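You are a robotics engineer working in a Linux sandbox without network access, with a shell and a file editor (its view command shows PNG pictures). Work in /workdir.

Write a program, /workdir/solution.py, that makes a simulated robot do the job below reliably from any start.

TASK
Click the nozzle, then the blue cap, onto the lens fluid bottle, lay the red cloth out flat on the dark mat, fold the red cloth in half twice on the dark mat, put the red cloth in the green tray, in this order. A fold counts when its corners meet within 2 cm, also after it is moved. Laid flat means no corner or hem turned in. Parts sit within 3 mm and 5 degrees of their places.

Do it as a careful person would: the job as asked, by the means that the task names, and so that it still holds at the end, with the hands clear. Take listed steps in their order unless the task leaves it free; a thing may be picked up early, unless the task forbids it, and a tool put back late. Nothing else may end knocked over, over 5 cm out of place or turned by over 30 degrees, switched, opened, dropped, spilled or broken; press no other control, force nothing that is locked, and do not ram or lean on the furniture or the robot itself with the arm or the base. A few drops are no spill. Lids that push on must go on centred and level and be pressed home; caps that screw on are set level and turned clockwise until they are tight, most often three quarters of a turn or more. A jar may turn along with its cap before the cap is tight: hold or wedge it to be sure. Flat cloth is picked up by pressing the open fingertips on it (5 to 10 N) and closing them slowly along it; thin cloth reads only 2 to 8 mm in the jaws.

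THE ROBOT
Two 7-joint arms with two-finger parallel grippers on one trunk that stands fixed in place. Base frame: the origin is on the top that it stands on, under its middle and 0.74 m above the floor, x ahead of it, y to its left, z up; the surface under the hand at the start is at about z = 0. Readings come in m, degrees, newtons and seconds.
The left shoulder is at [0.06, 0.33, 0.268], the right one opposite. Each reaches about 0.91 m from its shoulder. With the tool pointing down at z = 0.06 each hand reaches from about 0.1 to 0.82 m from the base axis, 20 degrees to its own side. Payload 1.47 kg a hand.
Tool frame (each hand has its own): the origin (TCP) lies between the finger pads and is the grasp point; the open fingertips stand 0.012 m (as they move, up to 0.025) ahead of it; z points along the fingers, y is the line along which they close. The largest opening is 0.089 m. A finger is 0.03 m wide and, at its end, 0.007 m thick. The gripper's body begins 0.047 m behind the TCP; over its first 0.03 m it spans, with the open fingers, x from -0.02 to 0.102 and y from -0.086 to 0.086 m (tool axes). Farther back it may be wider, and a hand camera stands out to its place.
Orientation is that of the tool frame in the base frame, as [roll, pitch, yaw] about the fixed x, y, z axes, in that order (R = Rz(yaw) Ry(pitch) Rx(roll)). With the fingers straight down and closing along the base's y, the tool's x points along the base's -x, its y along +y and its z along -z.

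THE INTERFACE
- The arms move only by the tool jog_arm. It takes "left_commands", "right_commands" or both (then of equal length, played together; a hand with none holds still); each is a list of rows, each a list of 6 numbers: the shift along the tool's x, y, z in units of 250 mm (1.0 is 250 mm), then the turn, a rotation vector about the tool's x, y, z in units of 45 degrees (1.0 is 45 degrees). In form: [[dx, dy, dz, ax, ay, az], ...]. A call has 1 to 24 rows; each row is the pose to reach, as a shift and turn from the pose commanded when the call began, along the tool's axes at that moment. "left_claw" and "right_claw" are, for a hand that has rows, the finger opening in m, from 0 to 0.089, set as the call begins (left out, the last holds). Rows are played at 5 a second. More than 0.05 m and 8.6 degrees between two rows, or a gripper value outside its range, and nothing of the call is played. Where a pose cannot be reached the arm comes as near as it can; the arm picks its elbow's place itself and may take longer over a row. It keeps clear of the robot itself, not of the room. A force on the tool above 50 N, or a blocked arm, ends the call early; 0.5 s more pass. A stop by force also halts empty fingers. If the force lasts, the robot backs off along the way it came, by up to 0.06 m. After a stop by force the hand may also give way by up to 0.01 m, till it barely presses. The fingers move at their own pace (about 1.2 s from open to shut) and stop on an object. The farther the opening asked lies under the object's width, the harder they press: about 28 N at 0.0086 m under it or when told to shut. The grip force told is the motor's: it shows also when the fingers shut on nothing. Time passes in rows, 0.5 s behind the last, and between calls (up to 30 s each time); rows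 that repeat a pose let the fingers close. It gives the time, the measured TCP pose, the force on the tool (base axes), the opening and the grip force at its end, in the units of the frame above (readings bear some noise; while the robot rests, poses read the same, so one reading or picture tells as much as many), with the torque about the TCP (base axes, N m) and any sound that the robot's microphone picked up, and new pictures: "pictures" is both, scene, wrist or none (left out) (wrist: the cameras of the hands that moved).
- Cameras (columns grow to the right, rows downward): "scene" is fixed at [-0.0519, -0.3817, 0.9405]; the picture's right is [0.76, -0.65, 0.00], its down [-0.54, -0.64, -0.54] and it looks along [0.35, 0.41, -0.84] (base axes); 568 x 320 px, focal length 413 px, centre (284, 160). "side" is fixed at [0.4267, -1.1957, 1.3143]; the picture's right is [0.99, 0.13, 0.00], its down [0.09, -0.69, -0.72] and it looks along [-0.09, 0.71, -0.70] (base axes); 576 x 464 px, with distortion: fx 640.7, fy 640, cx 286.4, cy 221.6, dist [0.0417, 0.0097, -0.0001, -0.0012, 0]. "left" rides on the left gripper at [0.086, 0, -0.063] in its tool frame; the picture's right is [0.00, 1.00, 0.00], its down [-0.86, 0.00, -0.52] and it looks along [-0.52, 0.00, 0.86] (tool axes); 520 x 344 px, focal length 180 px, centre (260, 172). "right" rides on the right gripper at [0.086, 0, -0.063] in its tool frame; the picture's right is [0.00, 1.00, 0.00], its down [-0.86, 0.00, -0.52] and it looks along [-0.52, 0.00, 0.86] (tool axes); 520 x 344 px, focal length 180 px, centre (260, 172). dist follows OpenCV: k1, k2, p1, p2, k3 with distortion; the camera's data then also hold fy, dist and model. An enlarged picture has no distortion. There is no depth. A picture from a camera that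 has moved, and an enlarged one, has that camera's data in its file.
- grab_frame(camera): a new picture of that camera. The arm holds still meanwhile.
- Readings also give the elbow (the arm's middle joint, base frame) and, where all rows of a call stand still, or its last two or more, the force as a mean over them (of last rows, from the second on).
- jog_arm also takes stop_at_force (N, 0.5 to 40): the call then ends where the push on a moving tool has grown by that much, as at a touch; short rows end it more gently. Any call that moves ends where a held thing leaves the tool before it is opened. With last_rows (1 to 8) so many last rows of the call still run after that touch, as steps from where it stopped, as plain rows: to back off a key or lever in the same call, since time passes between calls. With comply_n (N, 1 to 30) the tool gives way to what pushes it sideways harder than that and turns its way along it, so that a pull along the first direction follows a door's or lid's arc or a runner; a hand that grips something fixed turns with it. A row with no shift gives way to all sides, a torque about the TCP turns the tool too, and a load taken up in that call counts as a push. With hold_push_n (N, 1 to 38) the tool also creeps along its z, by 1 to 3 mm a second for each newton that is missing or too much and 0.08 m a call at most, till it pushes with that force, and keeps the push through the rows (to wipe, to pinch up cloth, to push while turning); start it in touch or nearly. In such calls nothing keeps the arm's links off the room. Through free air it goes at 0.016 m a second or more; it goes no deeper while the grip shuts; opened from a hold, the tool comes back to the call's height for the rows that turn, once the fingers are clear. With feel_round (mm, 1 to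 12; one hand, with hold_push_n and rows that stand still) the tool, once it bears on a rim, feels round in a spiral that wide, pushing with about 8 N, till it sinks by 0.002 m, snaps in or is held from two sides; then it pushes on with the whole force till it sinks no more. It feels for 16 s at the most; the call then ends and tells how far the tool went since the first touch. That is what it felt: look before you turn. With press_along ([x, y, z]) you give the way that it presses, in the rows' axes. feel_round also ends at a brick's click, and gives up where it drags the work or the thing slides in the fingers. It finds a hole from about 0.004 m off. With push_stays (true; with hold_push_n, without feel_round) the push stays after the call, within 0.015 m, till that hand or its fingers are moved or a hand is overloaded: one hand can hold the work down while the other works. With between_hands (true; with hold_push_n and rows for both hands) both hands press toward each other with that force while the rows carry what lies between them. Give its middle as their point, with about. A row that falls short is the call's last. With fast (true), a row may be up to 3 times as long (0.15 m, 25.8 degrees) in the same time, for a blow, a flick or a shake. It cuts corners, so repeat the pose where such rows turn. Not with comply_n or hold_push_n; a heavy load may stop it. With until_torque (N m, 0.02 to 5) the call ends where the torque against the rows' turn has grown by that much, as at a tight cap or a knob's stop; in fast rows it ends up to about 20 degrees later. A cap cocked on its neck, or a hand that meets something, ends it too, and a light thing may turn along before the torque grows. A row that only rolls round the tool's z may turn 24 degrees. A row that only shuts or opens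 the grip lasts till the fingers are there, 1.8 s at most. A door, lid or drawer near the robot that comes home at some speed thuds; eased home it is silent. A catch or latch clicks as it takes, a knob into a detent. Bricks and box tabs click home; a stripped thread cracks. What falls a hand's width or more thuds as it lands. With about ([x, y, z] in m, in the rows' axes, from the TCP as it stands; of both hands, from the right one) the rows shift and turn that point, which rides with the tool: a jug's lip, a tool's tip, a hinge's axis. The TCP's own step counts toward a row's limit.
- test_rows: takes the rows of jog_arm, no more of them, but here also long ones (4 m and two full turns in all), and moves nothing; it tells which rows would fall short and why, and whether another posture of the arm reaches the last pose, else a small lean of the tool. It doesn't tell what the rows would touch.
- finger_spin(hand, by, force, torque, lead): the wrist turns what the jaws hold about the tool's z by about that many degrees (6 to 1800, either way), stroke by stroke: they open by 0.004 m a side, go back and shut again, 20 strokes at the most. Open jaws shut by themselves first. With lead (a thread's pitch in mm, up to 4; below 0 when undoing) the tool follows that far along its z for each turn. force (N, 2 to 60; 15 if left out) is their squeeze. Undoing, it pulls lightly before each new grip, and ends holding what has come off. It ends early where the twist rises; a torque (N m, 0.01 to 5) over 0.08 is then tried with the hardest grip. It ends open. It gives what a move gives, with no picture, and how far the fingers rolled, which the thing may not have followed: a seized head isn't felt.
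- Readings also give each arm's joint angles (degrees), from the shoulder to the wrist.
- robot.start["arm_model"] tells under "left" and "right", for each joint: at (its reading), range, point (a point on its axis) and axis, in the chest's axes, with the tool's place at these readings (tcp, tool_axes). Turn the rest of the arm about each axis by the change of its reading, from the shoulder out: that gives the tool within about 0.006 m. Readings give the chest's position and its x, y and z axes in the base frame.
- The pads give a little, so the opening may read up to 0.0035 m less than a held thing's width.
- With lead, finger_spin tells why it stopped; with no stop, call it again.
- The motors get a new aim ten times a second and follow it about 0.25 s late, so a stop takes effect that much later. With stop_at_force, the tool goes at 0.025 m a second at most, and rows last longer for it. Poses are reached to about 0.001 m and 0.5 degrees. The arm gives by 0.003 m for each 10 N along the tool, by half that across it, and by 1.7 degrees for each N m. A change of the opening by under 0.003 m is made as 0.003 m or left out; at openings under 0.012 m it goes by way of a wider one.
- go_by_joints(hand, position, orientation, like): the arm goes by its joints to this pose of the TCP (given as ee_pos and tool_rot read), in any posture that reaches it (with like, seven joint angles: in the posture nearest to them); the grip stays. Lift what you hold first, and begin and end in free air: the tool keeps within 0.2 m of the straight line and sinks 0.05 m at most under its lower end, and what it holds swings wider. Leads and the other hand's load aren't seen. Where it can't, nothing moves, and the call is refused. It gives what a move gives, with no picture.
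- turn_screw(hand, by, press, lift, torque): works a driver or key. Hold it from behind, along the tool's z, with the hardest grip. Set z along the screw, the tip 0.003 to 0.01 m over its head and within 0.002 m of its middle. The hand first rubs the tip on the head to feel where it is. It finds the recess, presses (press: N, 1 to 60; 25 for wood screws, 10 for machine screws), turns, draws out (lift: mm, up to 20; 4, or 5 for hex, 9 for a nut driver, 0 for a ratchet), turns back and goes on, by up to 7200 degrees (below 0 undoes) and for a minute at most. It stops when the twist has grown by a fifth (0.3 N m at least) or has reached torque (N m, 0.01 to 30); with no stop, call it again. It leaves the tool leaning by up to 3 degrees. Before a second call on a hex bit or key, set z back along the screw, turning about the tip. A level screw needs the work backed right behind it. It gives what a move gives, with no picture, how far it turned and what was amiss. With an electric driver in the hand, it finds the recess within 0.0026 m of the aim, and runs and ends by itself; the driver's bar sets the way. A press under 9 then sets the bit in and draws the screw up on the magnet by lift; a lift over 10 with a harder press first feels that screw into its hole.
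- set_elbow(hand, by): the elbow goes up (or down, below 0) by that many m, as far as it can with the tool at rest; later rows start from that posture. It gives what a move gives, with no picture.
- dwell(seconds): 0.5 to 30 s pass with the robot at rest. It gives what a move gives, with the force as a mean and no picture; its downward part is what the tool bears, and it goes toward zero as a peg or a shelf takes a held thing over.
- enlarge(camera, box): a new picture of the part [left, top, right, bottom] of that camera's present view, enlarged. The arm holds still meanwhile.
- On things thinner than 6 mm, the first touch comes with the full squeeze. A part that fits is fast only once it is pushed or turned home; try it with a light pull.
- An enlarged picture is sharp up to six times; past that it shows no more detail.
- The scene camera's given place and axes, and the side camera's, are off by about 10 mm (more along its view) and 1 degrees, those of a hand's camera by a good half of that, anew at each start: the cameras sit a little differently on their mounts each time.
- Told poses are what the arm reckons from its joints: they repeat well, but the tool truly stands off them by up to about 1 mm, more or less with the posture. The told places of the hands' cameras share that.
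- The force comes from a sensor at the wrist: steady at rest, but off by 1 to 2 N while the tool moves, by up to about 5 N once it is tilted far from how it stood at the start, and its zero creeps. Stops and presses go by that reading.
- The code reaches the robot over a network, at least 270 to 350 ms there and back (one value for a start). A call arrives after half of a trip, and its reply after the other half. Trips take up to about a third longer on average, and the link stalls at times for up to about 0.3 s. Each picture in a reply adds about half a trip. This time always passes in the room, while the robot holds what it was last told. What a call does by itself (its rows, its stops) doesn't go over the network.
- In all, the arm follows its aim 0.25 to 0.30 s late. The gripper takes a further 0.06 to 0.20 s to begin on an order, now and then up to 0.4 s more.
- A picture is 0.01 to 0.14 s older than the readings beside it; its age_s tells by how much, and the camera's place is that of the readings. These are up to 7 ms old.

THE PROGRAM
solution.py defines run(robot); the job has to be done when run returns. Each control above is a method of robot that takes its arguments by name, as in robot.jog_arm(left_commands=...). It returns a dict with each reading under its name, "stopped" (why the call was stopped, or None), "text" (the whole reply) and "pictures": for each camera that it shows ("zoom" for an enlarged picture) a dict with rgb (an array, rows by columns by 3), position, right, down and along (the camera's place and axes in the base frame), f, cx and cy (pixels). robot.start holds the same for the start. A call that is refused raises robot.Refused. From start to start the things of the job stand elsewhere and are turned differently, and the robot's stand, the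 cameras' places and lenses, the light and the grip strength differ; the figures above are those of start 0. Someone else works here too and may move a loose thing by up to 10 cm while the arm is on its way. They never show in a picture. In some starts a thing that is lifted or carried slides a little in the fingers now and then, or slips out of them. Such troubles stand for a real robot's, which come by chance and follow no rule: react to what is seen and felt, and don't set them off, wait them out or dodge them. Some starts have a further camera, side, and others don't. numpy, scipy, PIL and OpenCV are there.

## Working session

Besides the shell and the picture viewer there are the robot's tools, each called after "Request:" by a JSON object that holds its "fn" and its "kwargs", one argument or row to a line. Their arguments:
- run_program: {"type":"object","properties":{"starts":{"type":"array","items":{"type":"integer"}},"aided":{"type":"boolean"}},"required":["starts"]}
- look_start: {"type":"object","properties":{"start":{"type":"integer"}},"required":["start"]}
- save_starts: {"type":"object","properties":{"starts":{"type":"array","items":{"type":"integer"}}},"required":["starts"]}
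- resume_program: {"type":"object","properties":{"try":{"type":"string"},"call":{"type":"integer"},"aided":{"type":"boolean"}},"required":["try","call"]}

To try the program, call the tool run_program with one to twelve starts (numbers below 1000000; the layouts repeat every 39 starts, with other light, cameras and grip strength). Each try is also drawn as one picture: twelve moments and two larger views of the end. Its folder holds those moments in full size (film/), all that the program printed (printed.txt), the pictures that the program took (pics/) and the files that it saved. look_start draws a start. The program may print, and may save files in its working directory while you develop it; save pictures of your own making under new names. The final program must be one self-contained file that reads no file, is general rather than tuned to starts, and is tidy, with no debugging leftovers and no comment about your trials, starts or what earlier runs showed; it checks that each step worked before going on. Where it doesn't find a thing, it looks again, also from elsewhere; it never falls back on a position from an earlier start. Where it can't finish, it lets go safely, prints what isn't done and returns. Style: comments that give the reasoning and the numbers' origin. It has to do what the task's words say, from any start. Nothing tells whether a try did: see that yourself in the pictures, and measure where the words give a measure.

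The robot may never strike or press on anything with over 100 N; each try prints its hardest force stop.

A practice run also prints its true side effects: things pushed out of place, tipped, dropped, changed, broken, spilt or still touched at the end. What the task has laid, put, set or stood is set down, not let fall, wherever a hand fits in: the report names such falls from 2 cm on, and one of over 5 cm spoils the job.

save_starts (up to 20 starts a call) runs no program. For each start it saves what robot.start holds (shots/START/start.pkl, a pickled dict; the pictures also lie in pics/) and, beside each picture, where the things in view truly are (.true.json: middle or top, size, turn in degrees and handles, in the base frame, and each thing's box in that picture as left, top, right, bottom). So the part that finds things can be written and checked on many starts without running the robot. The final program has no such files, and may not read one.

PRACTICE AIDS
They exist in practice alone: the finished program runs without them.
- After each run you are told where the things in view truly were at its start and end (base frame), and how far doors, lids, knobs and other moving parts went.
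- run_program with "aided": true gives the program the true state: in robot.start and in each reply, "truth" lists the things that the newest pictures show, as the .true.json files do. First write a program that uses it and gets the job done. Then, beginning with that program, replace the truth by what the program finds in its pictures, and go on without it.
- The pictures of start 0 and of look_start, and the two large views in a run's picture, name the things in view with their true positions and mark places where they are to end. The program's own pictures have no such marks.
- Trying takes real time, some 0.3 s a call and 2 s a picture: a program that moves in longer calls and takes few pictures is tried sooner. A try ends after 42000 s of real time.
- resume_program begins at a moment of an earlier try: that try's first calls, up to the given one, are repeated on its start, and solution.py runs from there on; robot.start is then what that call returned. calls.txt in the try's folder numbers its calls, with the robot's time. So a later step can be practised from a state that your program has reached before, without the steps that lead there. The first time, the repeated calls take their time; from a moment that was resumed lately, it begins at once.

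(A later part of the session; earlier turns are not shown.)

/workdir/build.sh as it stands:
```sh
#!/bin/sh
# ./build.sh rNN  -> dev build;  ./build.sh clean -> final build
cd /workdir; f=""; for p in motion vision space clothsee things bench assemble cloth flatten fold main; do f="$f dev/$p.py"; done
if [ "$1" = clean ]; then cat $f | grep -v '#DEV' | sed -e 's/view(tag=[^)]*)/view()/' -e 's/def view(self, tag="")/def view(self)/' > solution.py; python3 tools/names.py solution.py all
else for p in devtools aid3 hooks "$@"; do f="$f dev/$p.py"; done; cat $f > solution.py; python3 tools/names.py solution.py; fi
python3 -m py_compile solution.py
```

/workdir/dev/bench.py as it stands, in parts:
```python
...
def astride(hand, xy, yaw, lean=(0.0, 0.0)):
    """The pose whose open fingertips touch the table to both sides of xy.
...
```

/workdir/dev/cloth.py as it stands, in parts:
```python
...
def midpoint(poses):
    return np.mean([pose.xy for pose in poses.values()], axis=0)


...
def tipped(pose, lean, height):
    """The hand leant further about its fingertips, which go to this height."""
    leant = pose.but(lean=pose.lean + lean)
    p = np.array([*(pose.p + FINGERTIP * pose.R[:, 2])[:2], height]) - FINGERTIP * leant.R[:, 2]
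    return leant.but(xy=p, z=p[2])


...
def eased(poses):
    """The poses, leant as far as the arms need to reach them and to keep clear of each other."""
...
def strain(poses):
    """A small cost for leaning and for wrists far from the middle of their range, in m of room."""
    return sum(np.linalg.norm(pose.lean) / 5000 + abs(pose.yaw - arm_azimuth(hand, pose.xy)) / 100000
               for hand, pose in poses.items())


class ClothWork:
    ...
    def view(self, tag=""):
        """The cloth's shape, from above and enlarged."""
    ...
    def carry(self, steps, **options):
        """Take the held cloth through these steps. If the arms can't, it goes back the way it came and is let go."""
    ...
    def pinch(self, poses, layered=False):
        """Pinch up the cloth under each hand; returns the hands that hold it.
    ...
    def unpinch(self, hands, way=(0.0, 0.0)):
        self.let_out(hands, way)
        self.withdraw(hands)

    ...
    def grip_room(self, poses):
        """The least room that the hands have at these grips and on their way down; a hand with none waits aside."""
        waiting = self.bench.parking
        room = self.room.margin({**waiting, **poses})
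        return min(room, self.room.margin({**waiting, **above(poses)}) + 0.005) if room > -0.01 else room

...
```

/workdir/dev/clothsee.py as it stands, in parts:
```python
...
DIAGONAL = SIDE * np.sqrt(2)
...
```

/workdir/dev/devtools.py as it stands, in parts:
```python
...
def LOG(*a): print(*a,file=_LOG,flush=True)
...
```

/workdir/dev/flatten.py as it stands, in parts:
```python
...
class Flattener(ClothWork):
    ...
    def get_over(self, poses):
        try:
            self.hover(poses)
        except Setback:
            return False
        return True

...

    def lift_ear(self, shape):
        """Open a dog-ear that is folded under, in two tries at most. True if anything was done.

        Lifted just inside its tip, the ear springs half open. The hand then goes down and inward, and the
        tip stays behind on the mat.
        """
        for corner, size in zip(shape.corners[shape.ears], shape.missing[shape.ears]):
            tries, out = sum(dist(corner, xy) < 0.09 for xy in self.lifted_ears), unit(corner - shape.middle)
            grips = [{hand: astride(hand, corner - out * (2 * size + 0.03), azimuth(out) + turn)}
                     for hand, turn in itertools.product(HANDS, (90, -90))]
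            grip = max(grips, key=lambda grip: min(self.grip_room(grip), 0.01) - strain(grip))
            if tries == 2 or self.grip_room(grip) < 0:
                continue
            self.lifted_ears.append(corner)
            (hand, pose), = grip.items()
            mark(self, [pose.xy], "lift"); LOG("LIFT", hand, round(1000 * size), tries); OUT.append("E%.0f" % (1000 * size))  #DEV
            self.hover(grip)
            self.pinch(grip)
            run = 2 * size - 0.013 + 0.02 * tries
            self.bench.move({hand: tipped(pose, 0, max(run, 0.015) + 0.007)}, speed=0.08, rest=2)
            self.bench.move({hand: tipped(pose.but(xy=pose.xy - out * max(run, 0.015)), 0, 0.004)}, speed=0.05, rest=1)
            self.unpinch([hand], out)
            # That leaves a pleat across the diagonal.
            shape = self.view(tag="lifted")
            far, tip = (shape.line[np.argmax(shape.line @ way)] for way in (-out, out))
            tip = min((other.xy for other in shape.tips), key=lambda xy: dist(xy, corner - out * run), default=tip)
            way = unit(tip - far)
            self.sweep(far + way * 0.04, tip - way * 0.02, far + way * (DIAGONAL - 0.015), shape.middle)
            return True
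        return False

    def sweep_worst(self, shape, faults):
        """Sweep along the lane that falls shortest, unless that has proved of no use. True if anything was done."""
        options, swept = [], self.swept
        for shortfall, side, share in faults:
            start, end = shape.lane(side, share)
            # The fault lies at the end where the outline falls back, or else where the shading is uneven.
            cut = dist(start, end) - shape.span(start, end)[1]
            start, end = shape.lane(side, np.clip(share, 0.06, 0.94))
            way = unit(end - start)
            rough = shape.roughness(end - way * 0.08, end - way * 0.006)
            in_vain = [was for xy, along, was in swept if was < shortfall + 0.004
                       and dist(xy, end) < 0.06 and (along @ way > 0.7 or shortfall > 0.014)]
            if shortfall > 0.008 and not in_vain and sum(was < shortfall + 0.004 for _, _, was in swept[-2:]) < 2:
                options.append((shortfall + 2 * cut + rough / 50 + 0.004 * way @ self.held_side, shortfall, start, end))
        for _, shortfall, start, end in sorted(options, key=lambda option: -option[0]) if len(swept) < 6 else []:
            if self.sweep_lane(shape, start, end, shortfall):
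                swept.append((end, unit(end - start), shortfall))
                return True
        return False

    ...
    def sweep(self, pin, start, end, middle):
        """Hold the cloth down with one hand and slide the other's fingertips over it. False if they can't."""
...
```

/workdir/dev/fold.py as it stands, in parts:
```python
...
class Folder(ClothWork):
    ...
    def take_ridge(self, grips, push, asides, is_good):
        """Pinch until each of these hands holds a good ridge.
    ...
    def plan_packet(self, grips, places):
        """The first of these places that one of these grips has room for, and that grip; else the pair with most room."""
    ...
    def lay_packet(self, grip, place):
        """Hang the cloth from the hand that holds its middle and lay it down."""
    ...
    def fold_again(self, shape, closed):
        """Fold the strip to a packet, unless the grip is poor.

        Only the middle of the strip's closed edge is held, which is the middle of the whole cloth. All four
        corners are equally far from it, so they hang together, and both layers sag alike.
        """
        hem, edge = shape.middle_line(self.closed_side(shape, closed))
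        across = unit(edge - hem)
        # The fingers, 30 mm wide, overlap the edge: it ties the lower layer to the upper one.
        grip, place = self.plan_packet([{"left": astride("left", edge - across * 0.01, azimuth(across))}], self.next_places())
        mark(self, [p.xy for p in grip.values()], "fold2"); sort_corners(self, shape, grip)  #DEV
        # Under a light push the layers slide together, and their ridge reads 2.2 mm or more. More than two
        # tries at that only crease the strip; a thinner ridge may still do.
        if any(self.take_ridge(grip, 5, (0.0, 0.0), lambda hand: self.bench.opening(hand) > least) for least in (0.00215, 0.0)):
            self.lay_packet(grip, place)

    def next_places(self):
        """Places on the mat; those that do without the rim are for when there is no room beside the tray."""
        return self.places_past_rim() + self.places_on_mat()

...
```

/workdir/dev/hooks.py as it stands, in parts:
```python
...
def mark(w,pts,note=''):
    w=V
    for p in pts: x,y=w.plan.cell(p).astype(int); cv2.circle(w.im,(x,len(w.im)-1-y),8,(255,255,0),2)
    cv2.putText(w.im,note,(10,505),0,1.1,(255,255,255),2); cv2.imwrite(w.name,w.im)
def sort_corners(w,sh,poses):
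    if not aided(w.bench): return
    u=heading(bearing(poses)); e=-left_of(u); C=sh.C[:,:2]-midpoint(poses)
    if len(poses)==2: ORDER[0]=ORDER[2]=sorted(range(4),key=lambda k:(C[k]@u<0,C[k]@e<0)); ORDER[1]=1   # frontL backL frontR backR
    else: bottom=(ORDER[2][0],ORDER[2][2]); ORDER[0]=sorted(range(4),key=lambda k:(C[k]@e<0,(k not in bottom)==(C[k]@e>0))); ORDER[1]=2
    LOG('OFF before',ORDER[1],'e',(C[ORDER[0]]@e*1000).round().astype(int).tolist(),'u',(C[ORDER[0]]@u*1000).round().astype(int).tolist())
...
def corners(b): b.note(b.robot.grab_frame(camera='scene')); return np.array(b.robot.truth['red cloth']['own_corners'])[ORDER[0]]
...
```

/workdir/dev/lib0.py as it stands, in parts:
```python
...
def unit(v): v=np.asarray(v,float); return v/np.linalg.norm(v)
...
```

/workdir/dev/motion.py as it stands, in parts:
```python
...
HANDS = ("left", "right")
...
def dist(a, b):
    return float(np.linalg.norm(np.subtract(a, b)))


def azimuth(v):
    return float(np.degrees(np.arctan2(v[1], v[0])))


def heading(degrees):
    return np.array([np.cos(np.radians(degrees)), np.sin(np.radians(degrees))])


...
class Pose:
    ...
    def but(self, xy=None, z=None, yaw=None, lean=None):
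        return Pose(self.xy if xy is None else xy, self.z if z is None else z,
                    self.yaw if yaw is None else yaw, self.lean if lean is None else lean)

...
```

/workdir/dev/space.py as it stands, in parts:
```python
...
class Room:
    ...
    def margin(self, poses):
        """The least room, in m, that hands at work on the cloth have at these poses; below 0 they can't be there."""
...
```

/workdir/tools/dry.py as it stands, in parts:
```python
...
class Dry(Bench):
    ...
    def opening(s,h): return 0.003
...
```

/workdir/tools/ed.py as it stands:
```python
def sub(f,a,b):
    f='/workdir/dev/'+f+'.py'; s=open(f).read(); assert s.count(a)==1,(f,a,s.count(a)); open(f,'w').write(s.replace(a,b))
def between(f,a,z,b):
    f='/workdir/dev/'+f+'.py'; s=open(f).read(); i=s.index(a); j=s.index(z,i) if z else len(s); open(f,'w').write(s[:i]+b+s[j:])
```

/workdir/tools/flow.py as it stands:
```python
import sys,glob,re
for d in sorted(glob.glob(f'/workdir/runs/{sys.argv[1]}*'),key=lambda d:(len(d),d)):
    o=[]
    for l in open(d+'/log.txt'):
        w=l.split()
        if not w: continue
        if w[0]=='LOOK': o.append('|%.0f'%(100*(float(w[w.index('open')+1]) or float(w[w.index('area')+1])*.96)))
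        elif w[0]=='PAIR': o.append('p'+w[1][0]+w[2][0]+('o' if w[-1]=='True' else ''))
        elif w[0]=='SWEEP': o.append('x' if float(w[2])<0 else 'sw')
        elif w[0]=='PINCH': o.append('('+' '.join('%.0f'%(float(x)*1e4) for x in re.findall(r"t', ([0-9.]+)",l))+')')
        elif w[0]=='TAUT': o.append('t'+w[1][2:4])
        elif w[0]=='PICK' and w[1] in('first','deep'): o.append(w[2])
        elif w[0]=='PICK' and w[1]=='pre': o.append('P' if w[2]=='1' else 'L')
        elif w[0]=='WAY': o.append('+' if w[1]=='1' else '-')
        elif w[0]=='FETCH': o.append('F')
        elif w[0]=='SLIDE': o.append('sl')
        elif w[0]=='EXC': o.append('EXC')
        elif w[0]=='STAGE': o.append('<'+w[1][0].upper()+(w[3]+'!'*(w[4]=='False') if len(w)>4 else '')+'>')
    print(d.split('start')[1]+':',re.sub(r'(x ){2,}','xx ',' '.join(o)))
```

View /workdir/views/s.png

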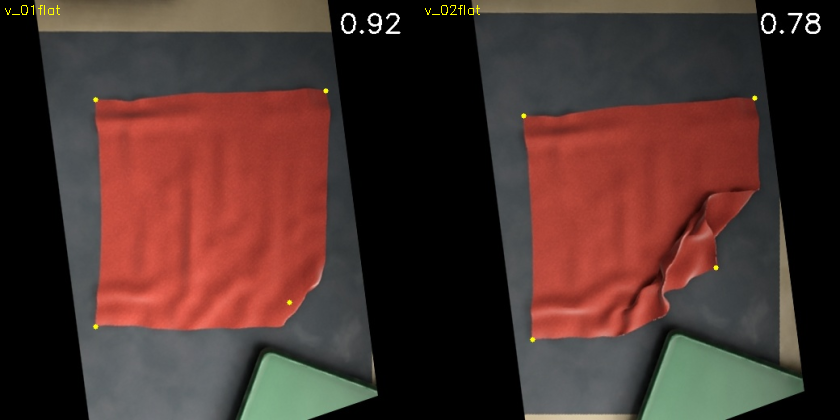

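```bash
cd /workdir && cat > /tmp/e.py <<'EOF'
exec(open('/workdir/tools/ed.py').read())
between('flatten','    def lift_ear(self, shape):','    def sweep_worst(','''    def lift_ear(self, shape):
        """Open a dog-ear that is folded under, in two tries at most. True if anything was done.

        With the cloth lifted just inside it, the ear springs half open. The hand then goes down and inward,
        and the ear's tip stays behind on the mat. A larger ear needs more of both, and the fingers leant out over it.
        """
        for corner, missing in zip(shape.corners[shape.ears], shape.missing[shape.ears]):
            tries, out, options = sum(dist(corner, xy) < 0.09 for xy in self.lifted_ears), unit(corner - shape.middle), []
            more = np.clip(missing - 0.015, 0, 0.025) + 0.012 * tries
            for hand, turn in itertools.product(HANDS, (90, -90)):
                grip = astride(hand, corner - out * (missing + 0.043), azimuth(out) + turn)
                path = [{hand: tipped(grip.but(xy=grip.xy - out * (0.02 + 2.3 * more) * share),
                                      out * min(1500 * more, 30) * (share < 1), 0.004 + (0.018 + 2 * more) * (1 - share))}
                        for share in (0, 0.5, 1)]
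                room = min(self.grip_room({hand: grip}), *(self.room.margin({**self.bench.parking, **eased(step)}) for step in path))
                options.append((min(room, 0.01) - strain({hand: grip}) - (room < 0), room, {hand: grip}, path))
            _, room, grip, path = max(options, key=lambda option: option[0])
            LOG("LIFT room %.3f" % room, list(grip), round(1000 * missing), tries)  #DEV
            if tries < 2 and room > 0 and self.get_over(grip):
                mark(self, [midpoint(grip)], "lift"); OUT.append("E%.0f" % (1000 * missing))  #DEV
                self.lifted_ears.append(corner)
                self.pinch(grip)
                self.carry(path[:1], speed=0.08, rest=2)
                self.carry(path[1:], speed=0.05, rest=1)
                self.unpinch(list(grip), out)
                self.pull_out(midpoint(path[-1]) + out * (missing + 0.05))
                return True
        return False

    def pull_out(self, near):
        """Draw the corner that lies near this place out of the pleat behind it, to the diagonal's full length."""
        shape = self.view(tag="lifted")
        tip = min([tip.xy for tip in shape.tips] or shape.corners, key=lambda xy: dist(xy, near))
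        if dist(tip, near) > 0.045:
            tip = min(shape.line, key=lambda xy: dist(xy, near))
        far = max(shape.line, key=lambda xy: (shape.middle - tip) @ xy)
        way = unit(tip - far)
        for length, turn in itertools.product((0.015, 0.035, 0.055), (0, 5, -5)):
            if self.sweep(far + way * 0.04, tip - way * 0.02, far + heading(azimuth(way) + turn) * (DIAGONAL - length), shape.middle):
                break

''')
sub('fold','''        grip, place = self.plan_packet([{"left": astride("left", edge - across * 0.01, azimuth(across))}], self.next_places())
        mark(self, [p.xy for p in grip.values()], "fold2"); sort_corners(self, shape, grip)  #DEV
        # Under a light push the layers slide together, and their ridge reads 2.2 mm or more. More than two
        # tries at that only crease the strip; a thinner ridge may still do.
        if any(self.take_ridge(grip, 5, (0.0, 0.0), lambda hand: self.bench.opening(hand) > least) for least in (0.00215, 0.0)):
            self.lay_packet(grip, place)
''','''        # Under a light push the layers slide together, and their ridge reads 2.2 mm or more. More than two
        # tries at that only crease the strip; a thinner ridge, taken nearer the edge, may still do.
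        for inset, least in ((0.01, 0.00215), (0.007, 0.0)):
            grip, place = self.plan_packet([{"left": astride("left", edge - across * inset, azimuth(across))}], self.next_places())
            mark(self, [p.xy for p in grip.values()], "fold2"); sort_corners(self, shape, grip)  #DEV
            if self.take_ridge(grip, 5, (0.0, 0.0), lambda hand: self.bench.opening(hand) > least):
                return self.lay_packet(grip, place)
''')
EOF
python3 /tmp/e.py; echo "UNTIL=1250; ASSEMBLE=False" > dev/r50.py; ./build.sh r50
python3 tools/flow.py 110 | cut -c1-420
```

```text
9: |32 p3h + (27 20) t17 |53 p3N + (20 20) t24 |83 pcc - (20 20) t27 |93 sw |94 sw |94 sw |97 <F> (20 20) |50 <S11> (40) |27 <P16!> (27) |27 <P12> (40) |18 <P119!> |18 F (20) |35 pNh + (40 15) (32) (95) (35) (95) |25 pNN + (112 35) t18 |60 p3h + (25 20) t10 |56 pNN + (20 20) t29 |58 p1N - (27 20) t19 |74
17: |30 p2h p3h + (40 23) t19 |47 pN2 + (33 20) t26 |34 p12 + (69 20) t25 |83 pcc - (20 20) t27 |93 x sw |95 sw |95 sw |96 <F> (20 20) |51 <S11> (20) (23) |25 <P54!> |25 F (20) |43 p3N + (26 20) t21 |63 p30 - (20 20) t28 |94 x sw |96 |96 <F> (20 20) |50 <S12> (33) |27 <P23!> (26) |26 <P25!> (26) |19 <P64!> |19
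22: |28 p3h + (84 20) t17 |49 p02 - (20 20) t33 |46 p3N + (55 20) t23 |56 p32 + (20 20) t22 |80 pcc - (20 20) t26 |89 sw |90 sw |89 sw |89 sw |90 sw |88 pcc + (20 20) t26 |96 sw |99 |95 pcc - (20 20) t24 |94 sw |96 sw |95 sw |96 sw |96 |97
28: |31 p3h + (40 20) t19 |55 p32 - (20 20) t26 |92 sw |96 x sw |97 sw |100 |98 pcc + (20 23) t26 |92 x |92 sw |82 pcc + (20 20) t21 |90 x sw |91 x sw |91 sw |89 x sw |88 pcco + (20 20) t26 |87 pcc - (20 20) t26 |90 sw |91 x |93 sw |93 sw |91 pcc + (20 20) t26 |95 sw |96
30: |22 pNh pNh + (31 27) t14 |42 p12 - (27 20) t21 |72 p32 + (20 20) t27 |95 sw |96 <F> (20 20) |51 <S7> (23) |26 <P17> (27) |26 <P12> (27) |27 <P20!> (27) |16 <P120!> |16 F (16) |33 pNN + (39 35) t16 |31 p0h + (23 20) t16 |44 p10 - (20 20) t27 |41 p20 + (20 35) t33 |44 p10 - (0 0) (23 0) |41 F (0) (0) (0) (0) (0) (0) |40
34: |29 p3h + (26 26) t19 |43 pN2 - (35 19) t23 |66 p32 + (19 19) t26 |91 sw |93 sw |95 pcc - (29 6) (38) t20 |83 sw |89 sw |92 pcco + (19 19) t23 |87 pcc - (19 19) t26 |96 sw |97 sw |98 sw |99 <F> (19 19) |51 <S4> (19) (19) (19) |29 <P39!> (19) |28 <P99!> |28 F (26) (29) (29) (26) (26) |33
35: |31 p3h + (20 24) t12 |47 p30 + (20 20) t27 |95 sw |95 sw |98 |97 sw |98 <F> (20 20) |52 <S6> (20) (36) |27 <P11> (32) |26 <P9> (36) |27 <P9> (32) |17 <P48!> |17 F (32) (76) (28) (28) (28) |21 p0h + (36 64) t10 |23 p0N + (52 32) t13 |22 p0N + (108 20) t13 |36
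43: |28 p3h p3h p3h + (44 0) (20) t19 |65 p32 + (20 20) t20 |89 sw |95 sw |96 |97 sw |98 <F> (20 20) |51 <S7> (24) |27 <P10> (44) |27 <P9> (36) |18 <P64!> |18 F (24) (27) (27) (32) (41) |21 pNh + (27 15) t11 |33 p0h + (116 15) t13 |68 p0N + (20 15) t23 |92 sw |94 sw |95 pcc - (20 20) t26 |95
53: |31 p3h + (32 20) t15 |40 p32 - (20 20) t22 |82 pcc + (20 20) t26 |93 sw |95 sw |95 x sw |95 sw |97 |97 <F> (20 20) |51 <S8> (40) |27 <P32!> (29) |27 <P27!> (29) |27 <P23!> (29) |17 <P68!> |17 F (20) |21 pNh + (43 52) t12 |22 p2h + (52 20) t16 |33 p0N - (20 16) t12 |60 p2N + (29 29) t20 |66
64: |28 p3h + (40 20) t17 |50 p2N - (20 25) t21 |72 p12 - (20 20) t26 |92 x |96 |96 <F> (20 20) |50 <S4> (35) |27 <P16!> (27) |27 <P12> (40) |27 <P15> (27) |19 <P77!> |19 F (25) (27) (27) (27) (27) |24 p0h + (25 0) (35) t10 |27 p0h + (20 40) t10 |28 p1h - (27 25) t13 |42 p0N - (25 15) t20 |46 pNN + (20 20) t25 |58
71: |31 p3h + (56 20) t21 |59 p32 - (20 20) t27 |94 sw |95 pcco + (20 20) t26 |88 pcc - (20 17) t28 |97 sw |99 |99 <F> (20 20) |52 <S6> (17) (20) (25) |31 <P73!> |31 F (20) |38 p2N - (20 20) t20 |45 p32 + (20 17) t20 |87 pcc + (0 20) (28) t23 |86 p0N - (17 20) t23 |90 sw |94 sw |94 sw |95 pcco - (20 20) t27 |84
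104: |31 p3h + (31 113) t20 |59 p32 + (23 20) t22 |95 sw |95 sw |96 sw |98 <F> (20 20) |52 <S5> (43) |27 <P24!> (27) |27 <P16!> (27) |27 <P16!> (27) |18 <P73!> |18 F (66) (59) (62) (70) (66) |22 pNh + (20 27) t11 |51 p01 + (16 20) t28 |86 pcc + (20 20) t25 |86 sw |87 sw |87 sw |92 pcc - (20 20) t26 |94
```

Request:
{"fn": "run_program", "kwargs": {
  "starts": [71,113,50,30,80,81,82,84,90,93,96,97],
  "aided": true
}}

```text
start 71: the program ran to its end; ended at 444 s after 212 calls; force stops 0; side effects: none; picture: runs/117_start71/film.png
truly, at the start (base frame, m): lens fluid bottle middle [0.325, -0.105, 0.037], turned 75.0 degrees; white dropper nozzle middle [0.085, -0.093, 0.014], turned 83.0 degrees; blue dropper cap middle [0.314, -0.189, 0.01], turned -108.0 degrees; red cloth middle [0.303, -0.299, 0.016], its own corners [[0.217, -0.235, 0.01], [0.269, -0.281, 0.001], [0.283, -0.427, 0.001], [0.428, -0.292, 0.001]], 31% lying open; dark mat top [0.405, 0.18, 0.0], turned 90.0 degrees; cloth tray top [0.538, -0.16, 0.004], turned -99.0 degrees; pegged wooden platter middle [0.305, -0.62, 0.019], turned -90.0 degrees; red spindle knob middle [0.12, -0.715, 0.01], turned 90.0 degrees; brass collar middle [0.12, -0.635, 0.004], turned 90.0 degrees; grey lens cup middle [0.12, -0.805, 0.011], turned 90.0 degrees; nylon glide ring middle [0.12, -0.545, 0.006], turned 90.0 degrees; iron carousel foot middle [0.315, -0.875, 0.042], turned -90.0 degrees; green tray middle [0.538, -0.16, 0.011], turned -99.0 degrees; blue-taped lens middle [0.215, -1.04, 0.029], turned -80.0 degrees
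truly, at the end (base frame, m): lens fluid bottle middle [0.325, -0.105, 0.037], turned 75.0 degrees; white dropper nozzle middle [0.085, -0.093, 0.014], turned 83.0 degrees; blue dropper cap middle [0.314, -0.189, 0.01], turned -108.0 degrees; red cloth middle [0.543, -0.146, 0.007], its own corners [[0.49, -0.062, 0.006], [0.486, -0.066, 0.007], [0.484, -0.066, 0.009], [0.49, -0.069, 0.005]], 27% lying open; dark mat top [0.405, 0.18, 0.0], turned 90.0 degrees; cloth tray top [0.538, -0.16, 0.004], turned -99.0 degrees; folded green t-shirt middle [0.305, 0.551, 0.03], turned -89.0 degrees; folded orange t-shirt middle [0.311, 0.556, 0.01], turned -91.0 degrees; pegged wooden platter middle [0.305, -0.62, 0.019], turned -90.0 degrees; nylon glide ring middle [0.12, -0.545, 0.006], turned 90.0 degrees; small yellow t-shirt middle [0.589, 0.57, 0.035], its own corners (two of the hem, then the upper outer ends) [[0.491, 0.548, 0.002], [0.581, 0.534, 0.001], [0.66, 0.499, 0.001], [0.554, 0.668, 0.001]], the middle of its top edge [0.686, 0.609, 0.008], 23% lying open; green tray middle [0.538, -0.16, 0.011], turned -99.0 degrees; brass collar middle [0.12, -0.635, 0.004], turned 90.0 degrees
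| flat6 S7 P15 P13 T8 t444

start 113: the program ran to its end; ended at 451 s after 228 calls; force stops 0; side effects: none; picture: runs/117_start113/film.png
truly, at the start (base frame, m): lens fluid bottle middle [0.37, -0.113, 0.037], turned -103.0 degrees; white dropper nozzle middle [0.28, -0.043, 0.014], turned -37.0 degrees; blue dropper cap middle [0.242, -0.115, 0.01], turned -2.0 degrees; red cloth middle [0.27, -0.26, 0.018], its own corners [[0.191, -0.195, 0.001], [0.169, -0.271, 0.001], [0.256, -0.396, 0.001], [0.375, -0.234, 0.001]], 31% lying open; dark mat top [0.405, 0.23, 0.0], turned 90.0 degrees; cloth tray top [0.572, -0.105, 0.004], turned -72.0 degrees; pegged wooden platter middle [0.305, -0.57, 0.019], turned -90.0 degrees; red spindle knob middle [0.12, -0.665, 0.01], turned 90.0 degrees; iron carousel foot middle [0.315, -0.825, 0.042], turned -90.0 degrees; brass collar middle [0.12, -0.585, 0.004], turned 90.0 degrees; grey lens cup middle [0.12, -0.755, 0.011], turned 90.0 degrees; green tray middle [0.572, -0.105, 0.011], turned -72.0 degrees; nylon glide ring middle [0.12, -0.495, 0.006], turned 90.0 degrees; yellow-taped lens middle [0.315, -0.99, 0.024], turned -70.0 degrees; blue-taped lens middle [0.215, -0.99, 0.029], turned -80.0 degrees
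truly, at the end (base frame, m): lens fluid bottle middle [0.37, -0.113, 0.037], turned -103.0 degrees; white dropper nozzle middle [0.28, -0.043, 0.014], turned -37.0 degrees; blue dropper cap middle [0.242, -0.115, 0.01], turned -2.0 degrees; red cloth middle [0.583, -0.09, 0.007], its own corners [[0.517, -0.015, 0.006], [0.514, -0.016, 0.007], [0.512, -0.02, 0.01], [0.518, -0.025, 0.005]], 26% lying open; dark mat top [0.405, 0.23, 0.0], turned 90.0 degrees; cloth tray top [0.572, -0.105, 0.004], turned -72.0 degrees; folded green t-shirt middle [0.305, 0.601, 0.03], turned -89.0 degrees; folded orange t-shirt middle [0.311, 0.606, 0.01], turned -91.0 degrees; pegged wooden platter middle [0.305, -0.57, 0.019], turned -90.0 degrees; nylon glide ring middle [0.12, -0.495, 0.006], turned 90.0 degrees; small yellow t-shirt middle [0.589, 0.62, 0.035], its own corners (two of the hem, then the upper outer ends) [[0.491, 0.598, 0.002], [0.581, 0.584, 0.001], [0.66, 0.549, 0.001], [0.554, 0.718, 0.001]], the middle of its top edge [0.686, 0.659, 0.008], 23% lying open; brass collar middle [0.12, -0.585, 0.004], turned 90.0 degrees
| flat6 S5 P23! P14 T10! t451

start 50: the program ran to its end; ended at 1285 s after 603 calls; force stops 0; side effects: none; picture: runs/117_start50/film.png
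truly, at the start (base frame, m): lens fluid bottle middle [0.405, -0.056, 0.037], turned -34.0 degrees; white dropper nozzle middle [0.264, -0.058, 0.014], turned -104.0 degrees; blue dropper cap middle [0.316, -0.09, 0.01], turned 132.0 degrees; red cloth middle [0.303, -0.249, 0.016], its own corners [[0.217, -0.185, 0.01], [0.269, -0.231, 0.001], [0.283, -0.377, 0.001], [0.428, -0.242, 0.001]], 31% lying open; dark mat top [0.405, 0.23, 0.0], turned 90.0 degrees; cloth tray top [0.576, -0.104, 0.004], turned -89.0 degrees; green tray middle [0.576, -0.104, 0.011], turned -89.0 degrees; pegged wooden platter middle [0.305, -0.57, 0.019], turned -90.0 degrees
truly, at the end (base frame, m): lens fluid bottle middle [0.405, -0.056, 0.037], turned -34.0 degrees; white dropper nozzle middle [0.264, -0.058, 0.014], turned -104.0 degrees; blue dropper cap middle [0.316, -0.09, 0.01], turned 132.0 degrees; red cloth middle [0.366, 0.238, 0.004], its own corners [[0.258, 0.069, 0.001], [0.526, 0.122, 0.001], [0.471, 0.407, 0.001], [0.266, 0.332, 0.008]], 83% lying open; dark mat top [0.405, 0.23, 0.0], turned 90.0 degrees; cloth tray top [0.576, -0.104, 0.004], turned -89.0 degrees; folded green t-shirt middle [0.305, 0.601, 0.03], turned -89.0 degrees; folded orange t-shirt middle [0.311, 0.607, 0.01], turned -91.0 degrees; pegged wooden platter middle [0.305, -0.57, 0.019], turned -90.0 degrees; nylon glide ring middle [0.12, -0.495, 0.006], turned 90.0 degrees; small yellow t-shirt middle [0.588, 0.62, 0.035], its own corners (two of the hem, then the upper outer ends) [[0.491, 0.599, 0.002], [0.581, 0.585, 0.001], [0.66, 0.55, 0.001], [0.554, 0.718, 0.001]], the middle of its top edge [0.686, 0.659, 0.008], 23% lying open; brass collar middle [0.12, -0.585, 0.004],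 turned 90.0 degrees
Trying again: the second fold is askew
Stopped: time. Not done: lay the cloth out flat; fold the cloth twice; put the cloth in the tray.
| flat5 S9 P14! P40! P40! P54! P60! t1285

start 30: the program ran to its end; ended at 458 s after 234 calls; force stops 0; side effects: none; picture: runs/117_start30/film.png
truly, at the start (base frame, m): lens fluid bottle middle [0.123, -0.231, 0.037], turned -6.0 degrees; white dropper nozzle middle [0.243, -0.155, 0.014], turned 179.0 degrees; blue dropper cap middle [0.093, -0.019, 0.01], turned 173.0 degrees; red cloth middle [0.27, -0.357, 0.017], its own corners [[0.2, -0.29, 0.006], [0.227, -0.347, 0.001], [0.264, -0.483, 0.001], [0.262, -0.361, 0.033]], 22% lying open; dark mat top [0.405, 0.13, 0.0], turned 90.0 degrees; cloth tray top [0.446, -0.148, 0.004], turned -100.0 degrees; green tray middle [0.446, -0.148, 0.011], turned -100.0 degrees; pegged wooden platter middle [0.305, -0.67, 0.019], turned -90.0 degrees
truly, at the end (base frame, m): lens fluid bottle middle [0.123, -0.231, 0.037], turned -6.0 degrees; white dropper nozzle middle [0.243, -0.155, 0.014], turned 179.0 degrees; blue dropper cap middle [0.093, -0.019, 0.01], turned 173.0 degrees; red cloth middle [0.442, -0.14, 0.007], its own corners [[0.379, -0.064, 0.007], [0.38, -0.062, 0.007], [0.378, -0.064, 0.012], [0.38, -0.07, 0.005]], 26% lying open; dark mat top [0.405, 0.13, 0.0], turned 90.0 degrees; cloth tray top [0.446, -0.148, 0.004], turned -100.0 degrees; folded green t-shirt middle [0.305, 0.501, 0.03], turned -89.0 degrees; folded orange t-shirt middle [0.311, 0.507, 0.01], turned -91.0 degrees; green tray middle [0.446, -0.148, 0.011], turned -100.0 degrees; small yellow t-shirt middle [0.588, 0.52, 0.035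], its own corners (two of the hem, then the upper outer ends) [[0.491, 0.499, 0.002], [0.581, 0.485, 0.001], [0.66, 0.45, 0.001], [0.554, 0.618, 0.001]], the middle of its top edge [0.686, 0.559, 0.008], 23% lying open; pegged wooden platter middle [0.305, -0.67, 0.019], turned -90.0 degrees; nylon glide ring middle [0.12, -0.595, 0.006], turned 90.0 degrees
| flat7 S4 P9 P9 T9 t458

start 80: the program ran to its end; ended at 1144 s after 556 calls; force stops 0; side effects: none; picture: runs/117_start80/film.png
truly, at the start (base frame, m): lens fluid bottle middle [0.338, -0.168, 0.037], turned -85.0 degrees; white dropper nozzle middle [0.229, -0.148, 0.014], turned 170.0 degrees; blue dropper cap middle [0.201, -0.196, 0.01], turned -138.0 degrees; red cloth middle [0.278, -0.351, 0.017], its own corners [[0.198, -0.278, 0.005], [0.236, -0.343, 0.001], [0.272, -0.481, 0.001], [0.382, -0.324, 0.003]], 29% lying open; dark mat top [0.405, 0.13, 0.0], turned 90.0 degrees; cloth tray top [0.564, -0.263, 0.004], turned -82.0 degrees; green tray middle [0.564, -0.263, 0.011], turned -82.0 degrees; pegged wooden platter middle [0.305, -0.67, 0.019], turned -90.0 degrees; nylon glide ring middle [0.12, -0.595, 0.006], turned 90.0 degrees
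truly, at the end (base frame, m): lens fluid bottle middle [0.338, -0.168, 0.037], turned -85.0 degrees; white dropper nozzle middle [0.229, -0.148, 0.014], turned 170.0 degrees; blue dropper cap middle [0.201, -0.196, 0.01], turned -138.0 degrees; red cloth middle [0.571, -0.252, 0.007], its own corners [[0.503, -0.176, 0.009], [0.514, -0.173, 0.005], [0.508, -0.183, 0.005], [0.506, -0.18, 0.014]], 26% lying open; dark mat top [0.405, 0.13, 0.0], turned 90.0 degrees; cloth tray top [0.564, -0.263, 0.004], turned -82.0 degrees; folded green t-shirt middle [0.305, 0.501, 0.03], turned -89.0 degrees; folded orange t-shirt middle [0.311, 0.506, 0.01], turned -91.0 degrees; green tray middle [0.564, -0.263, 0.011], turned -82.0 degrees; small yellow t-shirt middle [0.589, 0.52, 0.035], its own corners (two of the hem, then the upper outer ends) [[0.491, 0.498, 0.002], [0.581, 0.484, 0.001], [0.66, 0.449, 0.001], [0.554, 0.618, 0.001]], the middle of its top edge [0.686, 0.559, 0.008], 23% lying open; pegged wooden platter middle [0.305, -0.67, 0.019], turned -90.0 degrees; nylon glide ring middle [0.12, -0.595, 0.006], turned 90.0 degrees
| flat23 S5 P26! P16! P13 T14 t1144

start 81: the program ran to its end; ended at 457 s after 215 calls; force stops 0; side effects: none; picture: runs/117_start81/film.png
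truly, at the start (base frame, m): lens fluid bottle middle [0.364, -0.093, 0.037], turned 169.0 degrees; white dropper nozzle middle [0.146, -0.059, 0.014], turned 163.0 degrees; blue dropper cap middle [0.216, -0.139, 0.01], turned -54.0 degrees; red cloth middle [0.258, -0.297, 0.015], its own corners [[0.187, -0.221, 0.002], [0.149, -0.289, 0.017], [0.249, -0.437, 0.001], [0.346, -0.272, 0.001]], 31% lying open; dark mat top [0.405, 0.18, 0.0], turned 90.0 degrees; cloth tray top [0.601, -0.198, 0.004], turned -91.0 degrees; green tray middle [0.601, -0.198, 0.011], turned -91.0 degrees; pegged wooden platter middle [0.305, -0.62, 0.019], turned -90.0 degrees
truly, at the end (base frame, m): lens fluid bottle middle [0.364, -0.093, 0.037], turned 169.0 degrees; white dropper nozzle middle [0.146, -0.059, 0.014], turned 163.0 degrees; blue dropper cap middle [0.216, -0.139, 0.01], turned -54.0 degrees; red cloth middle [0.612, -0.189, 0.007], its own corners [[0.563, -0.1, 0.006], [0.572, -0.105, 0.005], [0.579, -0.098, 0.008], [0.571, -0.096, 0.007]], 27% lying open; dark mat top [0.405, 0.18, 0.0], turned 90.0 degrees; cloth tray top [0.601, -0.198, 0.004], turned -91.0 degrees; folded green t-shirt middle [0.305, 0.551, 0.03], turned -89.0 degrees; folded orange t-shirt middle [0.311, 0.557, 0.01], turned -91.0 degrees; pegged wooden platter middle [0.305, -0.62, 0.019], turned -90.0 degrees; nylon glide ring middle [0.12, -0.545, 0.006], turned 90.0 degrees; small yellow t-shirt middle [0.588, 0.57, 0.035], its own corners (two of the hem, then the upper outer ends) [[0.491, 0.549, 0.002], [0.581, 0.535, 0.001], [0.66, 0.5, 0.001], [0.554, 0.668, 0.001]], the middle of its top edge [0.686, 0.609, 0.008], 23% lying open; green tray middle [0.601, -0.198, 0.011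], turned -91.0 degrees; brass collar middle [0.12, -0.635, 0.004], turned 90.0 degrees
| flat5 S5 P15 P16 T16! t457

start 82: the program ran to its end; ended at 926 s after 430 calls; force stops 0; side effects: none; picture: runs/117_start82/film.png
truly, at the start (base frame, m): lens fluid bottle middle [0.334, -0.086, 0.037], turned -135.0 degrees; white dropper nozzle middle [0.213, -0.155, 0.014], turned 49.0 degrees; blue dropper cap middle [0.15, -0.017, 0.01], turned 162.0 degrees; red cloth middle [0.255, -0.299, 0.017], its own corners [[0.171, -0.231, 0.006], [0.192, -0.301, 0.001], [0.268, -0.43, 0.001], [0.379, -0.32, 0.003]], 28% lying open; dark mat top [0.405, 0.18, 0.0], turned 90.0 degrees; cloth tray top [0.546, -0.214, 0.004], turned -85.0 degrees; green tray middle [0.546, -0.214, 0.011], turned -85.0 degrees
truly, at the end (base frame, m): lens fluid bottle middle [0.334, -0.086, 0.037], turned -135.0 degrees; white dropper nozzle middle [0.213, -0.155, 0.014], turned 49.0 degrees; blue dropper cap middle [0.15, -0.017, 0.01], turned 162.0 degrees; red cloth middle [0.548, -0.205, 0.008], its own corners [[0.507, -0.118, 0.007], [0.506, -0.126, 0.006], [0.493, -0.122, 0.005], [0.5, -0.117, 0.005]], 27% lying open; dark mat top [0.405, 0.18, 0.0], turned 90.0 degrees; cloth tray top [0.546, -0.214, 0.004], turned -85.0 degrees; folded green t-shirt middle [0.305, 0.551, 0.03], turned -89.0 degrees; folded orange t-shirt middle [0.311, 0.557, 0.01], turned -91.0 degrees; pegged wooden platter middle [0.305, -0.62, 0.019], turned -90.0 degrees; nylon glide ring middle [0.12, -0.545, 0.006], turned 90.0 degrees; green tray middle [0.546, -0.214, 0.011], turned -85.0 degrees; small yellow t-shirt middle [0.588, 0.57, 0.035], its own corners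 (two of the hem, then the upper outer ends) [[0.491, 0.549, 0.002], [0.581, 0.535, 0.001], [0.66, 0.5, 0.001], [0.554, 0.668, 0.001]], the middle of its top edge [0.686, 0.609, 0.008], 23% lying open; brass collar middle [0.12, -0.635, 0.004], turned 90.0 degrees
| flat17 S15 P21! P20 T15! t926

start 84: the program ran to its end; ended at 510 s after 254 calls; force stops 0; side effects: none; picture: runs/117_start84/film.png
truly, at the start (base frame, m): lens fluid bottle middle [0.087, -0.083, 0.037], turned -135.0 degrees; white dropper nozzle middle [0.427, -0.238, 0.014], turned -159.0 degrees; blue dropper cap middle [0.332, -0.188, 0.01], turned -167.0 degrees; red cloth middle [0.278, -0.404, 0.015], its own corners [[0.204, -0.356, 0.004], [0.234, -0.415, 0.001], [0.267, -0.542, 0.002], [0.394, -0.457, 0.001]], 29% lying open; dark mat top [0.405, 0.08, 0.0], turned 90.0 degrees; cloth tray top [0.594, -0.204, 0.004], turned -88.0 degrees; pegged wooden platter middle [0.305, -0.72, 0.019], turned -90.0 degrees; green tray middle [0.594, -0.204, 0.011], turned -88.0 degrees; nylon glide ring middle [0.12, -0.645, 0.006], turned 90.0 degrees
truly, at the end (base frame, m): lens fluid bottle middle [0.087, -0.083, 0.037], turned -135.0 degrees; white dropper nozzle middle [0.427, -0.238, 0.014], turned -159.0 degrees; blue dropper cap middle [0.332, -0.188, 0.01], turned -167.0 degrees; red cloth middle [0.603, -0.191, 0.007], its own corners [[0.551, -0.103, 0.005], [0.547, -0.108, 0.005], [0.546, -0.114, 0.006], [0.558, -0.105, 0.005]], 26% lying open; dark mat top [0.405, 0.08, 0.0], turned 90.0 degrees; cloth tray top [0.594, -0.204, 0.004], turned -88.0 degrees; folded green t-shirt middle [0.305, 0.451, 0.03], turned -89.0 degrees; folded orange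 t-shirt middle [0.311, 0.456, 0.01], turned -91.0 degrees; small yellow t-shirt middle [0.589, 0.47, 0.035], its own corners (two of the hem, then the upper outer ends) [[0.491, 0.448, 0.002], [0.581, 0.434, 0.001], [0.66, 0.399, 0.001], [0.554, 0.568, 0.001]], the middle of its top edge [0.686, 0.509, 0.008], 23% lying open; green tray middle [0.594, -0.204, 0.011], turned -88.0 degrees; nylon glide ring middle [0.12, -0.645, 0.006], turned 90.0 degrees
| flat8 S5 P9 P8 T15 t509

start 90: the program ran to its end; ended at 532 s after 252 calls; force stops 0; side effects: none; picture: runs/117_start90/film.png
truly, at the start (base frame, m): lens fluid bottle middle [0.277, -0.048, 0.037], turned 26.0 degrees; white dropper nozzle middle [0.088, -0.145, 0.014], turned -46.0 degrees; blue dropper cap middle [0.262, -0.133, 0.01], turned 2.0 degrees; red cloth middle [0.252, -0.249, 0.016], its own corners [[0.167, -0.185, 0.011], [0.219, -0.231, 0.001], [0.233, -0.377, 0.001], [0.367, -0.237, 0.001]], 30% lying open; dark mat top [0.355, 0.23, 0.0], turned 90.0 degrees; cloth tray top [0.472, -0.157, 0.004], turned -85.0 degrees; green tray middle [0.472, -0.157, 0.011], turned -85.0 degrees; pegged wooden platter middle [0.255, -0.57, 0.019], turned -90.0 degrees
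truly, at the end (base frame, m): lens fluid bottle middle [0.277, -0.048, 0.037], turned 26.0 degrees; white dropper nozzle middle [0.088, -0.145, 0.014], turned -46.0 degrees; blue dropper cap middle [0.262, -0.133, 0.01], turned 2.0 degrees; red cloth middle [0.465, -0.152, 0.007], its own corners [[0.41, -0.07, 0.006], [0.405, -0.075, 0.006], [0.403, -0.08, 0.005], [0.41, -0.07, 0.005]], 26% lying open; dark mat top [0.355, 0.23, 0.0], turned 90.0 degrees; cloth tray top [0.472, -0.157, 0.004], turned -85.0 degrees; folded green t-shirt middle [0.255, 0.601, 0.03], turned -89.0 degrees; folded orange t-shirt middle [0.261, 0.607, 0.01], turned -91.0 degrees; pegged wooden platter middle [0.255, -0.57, 0.019], turned -90.0 degrees; small yellow t-shirt middle [0.538, 0.62, 0.035], its own corners (two of the hem, then the upper outer ends) [[0.441, 0.599, 0.002], [0.531, 0.585, 0.001], [0.61, 0.549, 0.001], [0.504, 0.718, 0.001]], the middle of its top edge [0.636, 0.659, 0.008], 23% lying open; green tray middle [0.472, -0.157, 0.011], turned -85.0 degrees; nylon glide ring middle [0.07, -0.495, 0.006], turned 90.0 degrees; brass collar middle [0.07, -0.585, 0.004], turned 90.0 degrees
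| flat5 S4 P25! P17! P19! P13! T12! t532

start 93: the program ran to its end; ended at 1355 s after 653 calls; force stops 0; side effects: none; picture: runs/117_start93/film.png
truly, at the start (base frame, m): lens fluid bottle middle [0.134, -0.22, 0.037], turned 87.0 degrees; white dropper nozzle middle [0.225, -0.201, 0.014], turned -90.0 degrees; blue dropper cap middle [0.09, -0.108, 0.01], turned 108.0 degrees; red cloth middle [0.253, -0.349, 0.016], its own corners [[0.167, -0.285, 0.01], [0.219, -0.331, 0.001], [0.233, -0.477, 0.001], [0.378, -0.342, 0.001]], 31% lying open; dark mat top [0.355, 0.13, 0.0], turned 90.0 degrees; cloth tray top [0.478, -0.171, 0.004], turned -106.0 degrees; green tray middle [0.478, -0.171, 0.011], turned -106.0 degrees; pegged wooden platter middle [0.255, -0.67, 0.019], turned -90.0 degrees; window handle middle [0.729, -0.594, 0.537], turned to 0.0 degrees (shut 0.0, open 90.0)
truly, at the end (base frame, m): lens fluid bottle middle [0.134, -0.22, 0.037], turned 87.0 degrees; white dropper nozzle middle [0.225, -0.201, 0.014], turned -90.0 degrees; blue dropper cap middle [0.09, -0.108, 0.01], turned 108.0 degrees; red cloth middle [0.474, -0.158, 0.007], its own corners [[0.412, -0.08, 0.011], [0.42, -0.075, 0.005], [0.429, -0.072, 0.005], [0.417, -0.081, 0.006]], 27% lying open; dark mat top [0.355, 0.13, 0.0], turned 90.0 degrees; cloth tray top [0.478, -0.171, 0.004], turned -106.0 degrees; folded green t-shirt middle [0.258, 0.528, 0.03], turned -103.0 degrees; folded orange t-shirt middle [0.259, 0.525, 0.01], turned -101.0 degrees; small yellow t-shirt middle [0.539, 0.52, 0.035], its own corners (two of the hem, then the upper outer ends) [[0.441, 0.498, 0.002], [0.531, 0.484, 0.001], [0.61, 0.449, 0.001],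 [0.504, 0.618, 0.001]], the middle of its top edge [0.636, 0.559, 0.008], 23% lying open; green tray middle [0.478, -0.171, 0.011], turned -106.0 degrees; pegged wooden platter middle [0.255, -0.67, 0.019], turned -90.0 degrees; nylon glide ring middle [0.07, -0.595, 0.006], turned 90.0 degrees
truly, parts that move: window handle turns from 0 (shut) to 90 (open) degrees: 0 at the start, 0 to 0 on the way, 0 at the end
E20 E24 E23 | flat29 S7 P14 P19! P18! T20! t1355

start 96: the program ran to its end; ended at 405 s after 198 calls; force stops 0; side effects: none; picture: runs/117_start96/film.png
truly, at the start (base frame, m): lens fluid bottle middle [0.341, -0.112, 0.037], turned -85.0 degrees; white dropper nozzle middle [0.18, -0.125, 0.014], turned 11.0 degrees; blue dropper cap middle [0.226, -0.144, 0.01], turned 95.0 degrees; red cloth middle [0.303, -0.299, 0.016], its own corners [[0.217, -0.235, 0.01], [0.269, -0.281, 0.001], [0.283, -0.427, 0.001], [0.428, -0.292, 0.001]], 31% lying open; dark mat top [0.405, 0.18, 0.0], turned 90.0 degrees; cloth tray top [0.546, -0.173, 0.004], turned -80.0 degrees; pegged wooden platter middle [0.305, -0.62, 0.019], turned -90.0 degrees; green tray middle [0.546, -0.173, 0.011], turned -80.0 degrees; nylon glide ring middle [0.12, -0.545, 0.006], turned 90.0 degrees
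truly, at the end (base frame, m): lens fluid bottle middle [0.341, -0.112, 0.037], turned -85.0 degrees; white dropper nozzle middle [0.18, -0.125, 0.014], turned 11.0 degrees; blue dropper cap middle [0.226, -0.144, 0.01], turned 95.0 degrees; red cloth middle [0.548, -0.159, 0.007], its own corners [[0.488, -0.081, 0.006], [0.481, -0.086, 0.009], [0.476, -0.09, 0.01], [0.487, -0.089, 0.005]], 28% lying open; dark mat top [0.405, 0.18, 0.0], turned 90.0 degrees; cloth tray top [0.546, -0.173, 0.004], turned -80.0 degrees; folded green t-shirt middle [0.305, 0.551, 0.03], turned -89.0 degrees; folded orange t-shirt middle [0.311, 0.556, 0.01], turned -91.0 degrees; pegged wooden platter middle [0.305, -0.62, 0.019], turned -90.0 degrees; nylon glide ring middle [0.12, -0.545, 0.006], turned 90.0 degrees; small yellow t-shirt middle [0.589, 0.57, 0.035], its own corners (two of the hem, then the upper outer ends) [[0.491, 0.548, 0.002], [0.581, 0.534, 0.001], [0.66, 0.499, 0.001], [0.554, 0.668, 0.001]], the middle of its top edge [0.686, 0.609, 0.008], 23% lying open; green tray middle [0.546, -0.173, 0.011], turned -80.0 degrees; brass collar middle [0.12, -0.635, 0.004], turned 90.0 degrees
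| flat5 S5 P21! P14 T16! t405

start 97: the program ran to its end; ended at 1261 s after 594 calls; force stops 0; side effects: none; picture: runs/117_start97/film.png
truly, at the start (base frame, m): lens fluid bottle middle [0.21, -0.084, 0.037], turned 160.0 degrees; white dropper nozzle middle [0.317, -0.089, 0.014], turned 106.0 degrees; blue dropper cap middle [0.065, -0.077, 0.01], turned 168.0 degrees; red cloth middle [0.282, -0.295, 0.016], its own corners [[0.199, -0.232, 0.001], [0.243, -0.3, 0.003], [0.268, -0.424, 0.001], [0.416, -0.324, 0.001]], 31% lying open; dark mat top [0.405, 0.18, 0.0], turned 90.0 degrees; cloth tray top [0.569, -0.175, 0.004], turned -67.0 degrees; green tray middle [0.569, -0.175, 0.011], turned -67.0 degrees
truly, at the end (base frame, m): lens fluid bottle middle [0.21, -0.084, 0.037], turned 160.0 degrees; white dropper nozzle middle [0.317, -0.089, 0.014], turned 106.0 degrees; blue dropper cap middle [0.065, -0.077, 0.01], turned 168.0 degrees; red cloth middle [0.407, 0.112, 0.002], its own corners [[0.545, -0.032, 0.001], [0.553, 0.255, 0.003], [0.267, 0.254, 0.001], [0.264, -0.03, 0.004]], 94% lying open; dark mat top [0.405, 0.18, 0.0], turned 90.0 degrees; cloth tray top [0.569, -0.175, 0.004], turned -67.0 degrees; folded green t-shirt middle [0.305, 0.551, 0.03], turned -89.0 degrees; folded orange t-shirt middle [0.311, 0.557, 0.01], turned -91.0 degrees; pegged wooden platter middle [0.305, -0.62, 0.019], turned -90.0 degrees; nylon glide ring middle [0.12, -0.545, 0.006], turned 90.0 degrees; small yellow t-shirt middle [0.588, 0.57, 0.035], its own corners (two of the hem, then the upper outer ends) [[0.491, 0.549, 0.002], [0.581, 0.535, 0.001], [0.66, 0.5, 0.001], [0.554, 0.668, 0.001]], the middle of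 its top edge [0.686, 0.609, 0.008], 23% lying open; green tray middle [0.569, -0.175, 0.011], turned -67.0 degrees; brass collar middle [0.12, -0.635, 0.004], turned 90.0 degrees
Trying again: the second fold is askew
Stopped: time. Not done: lay the cloth out flat; fold the cloth twice; put the cloth in the tray.
E9 E15 | flat17 S6 P37! P30! P20! P28! P35! P31! E33 t1260
```

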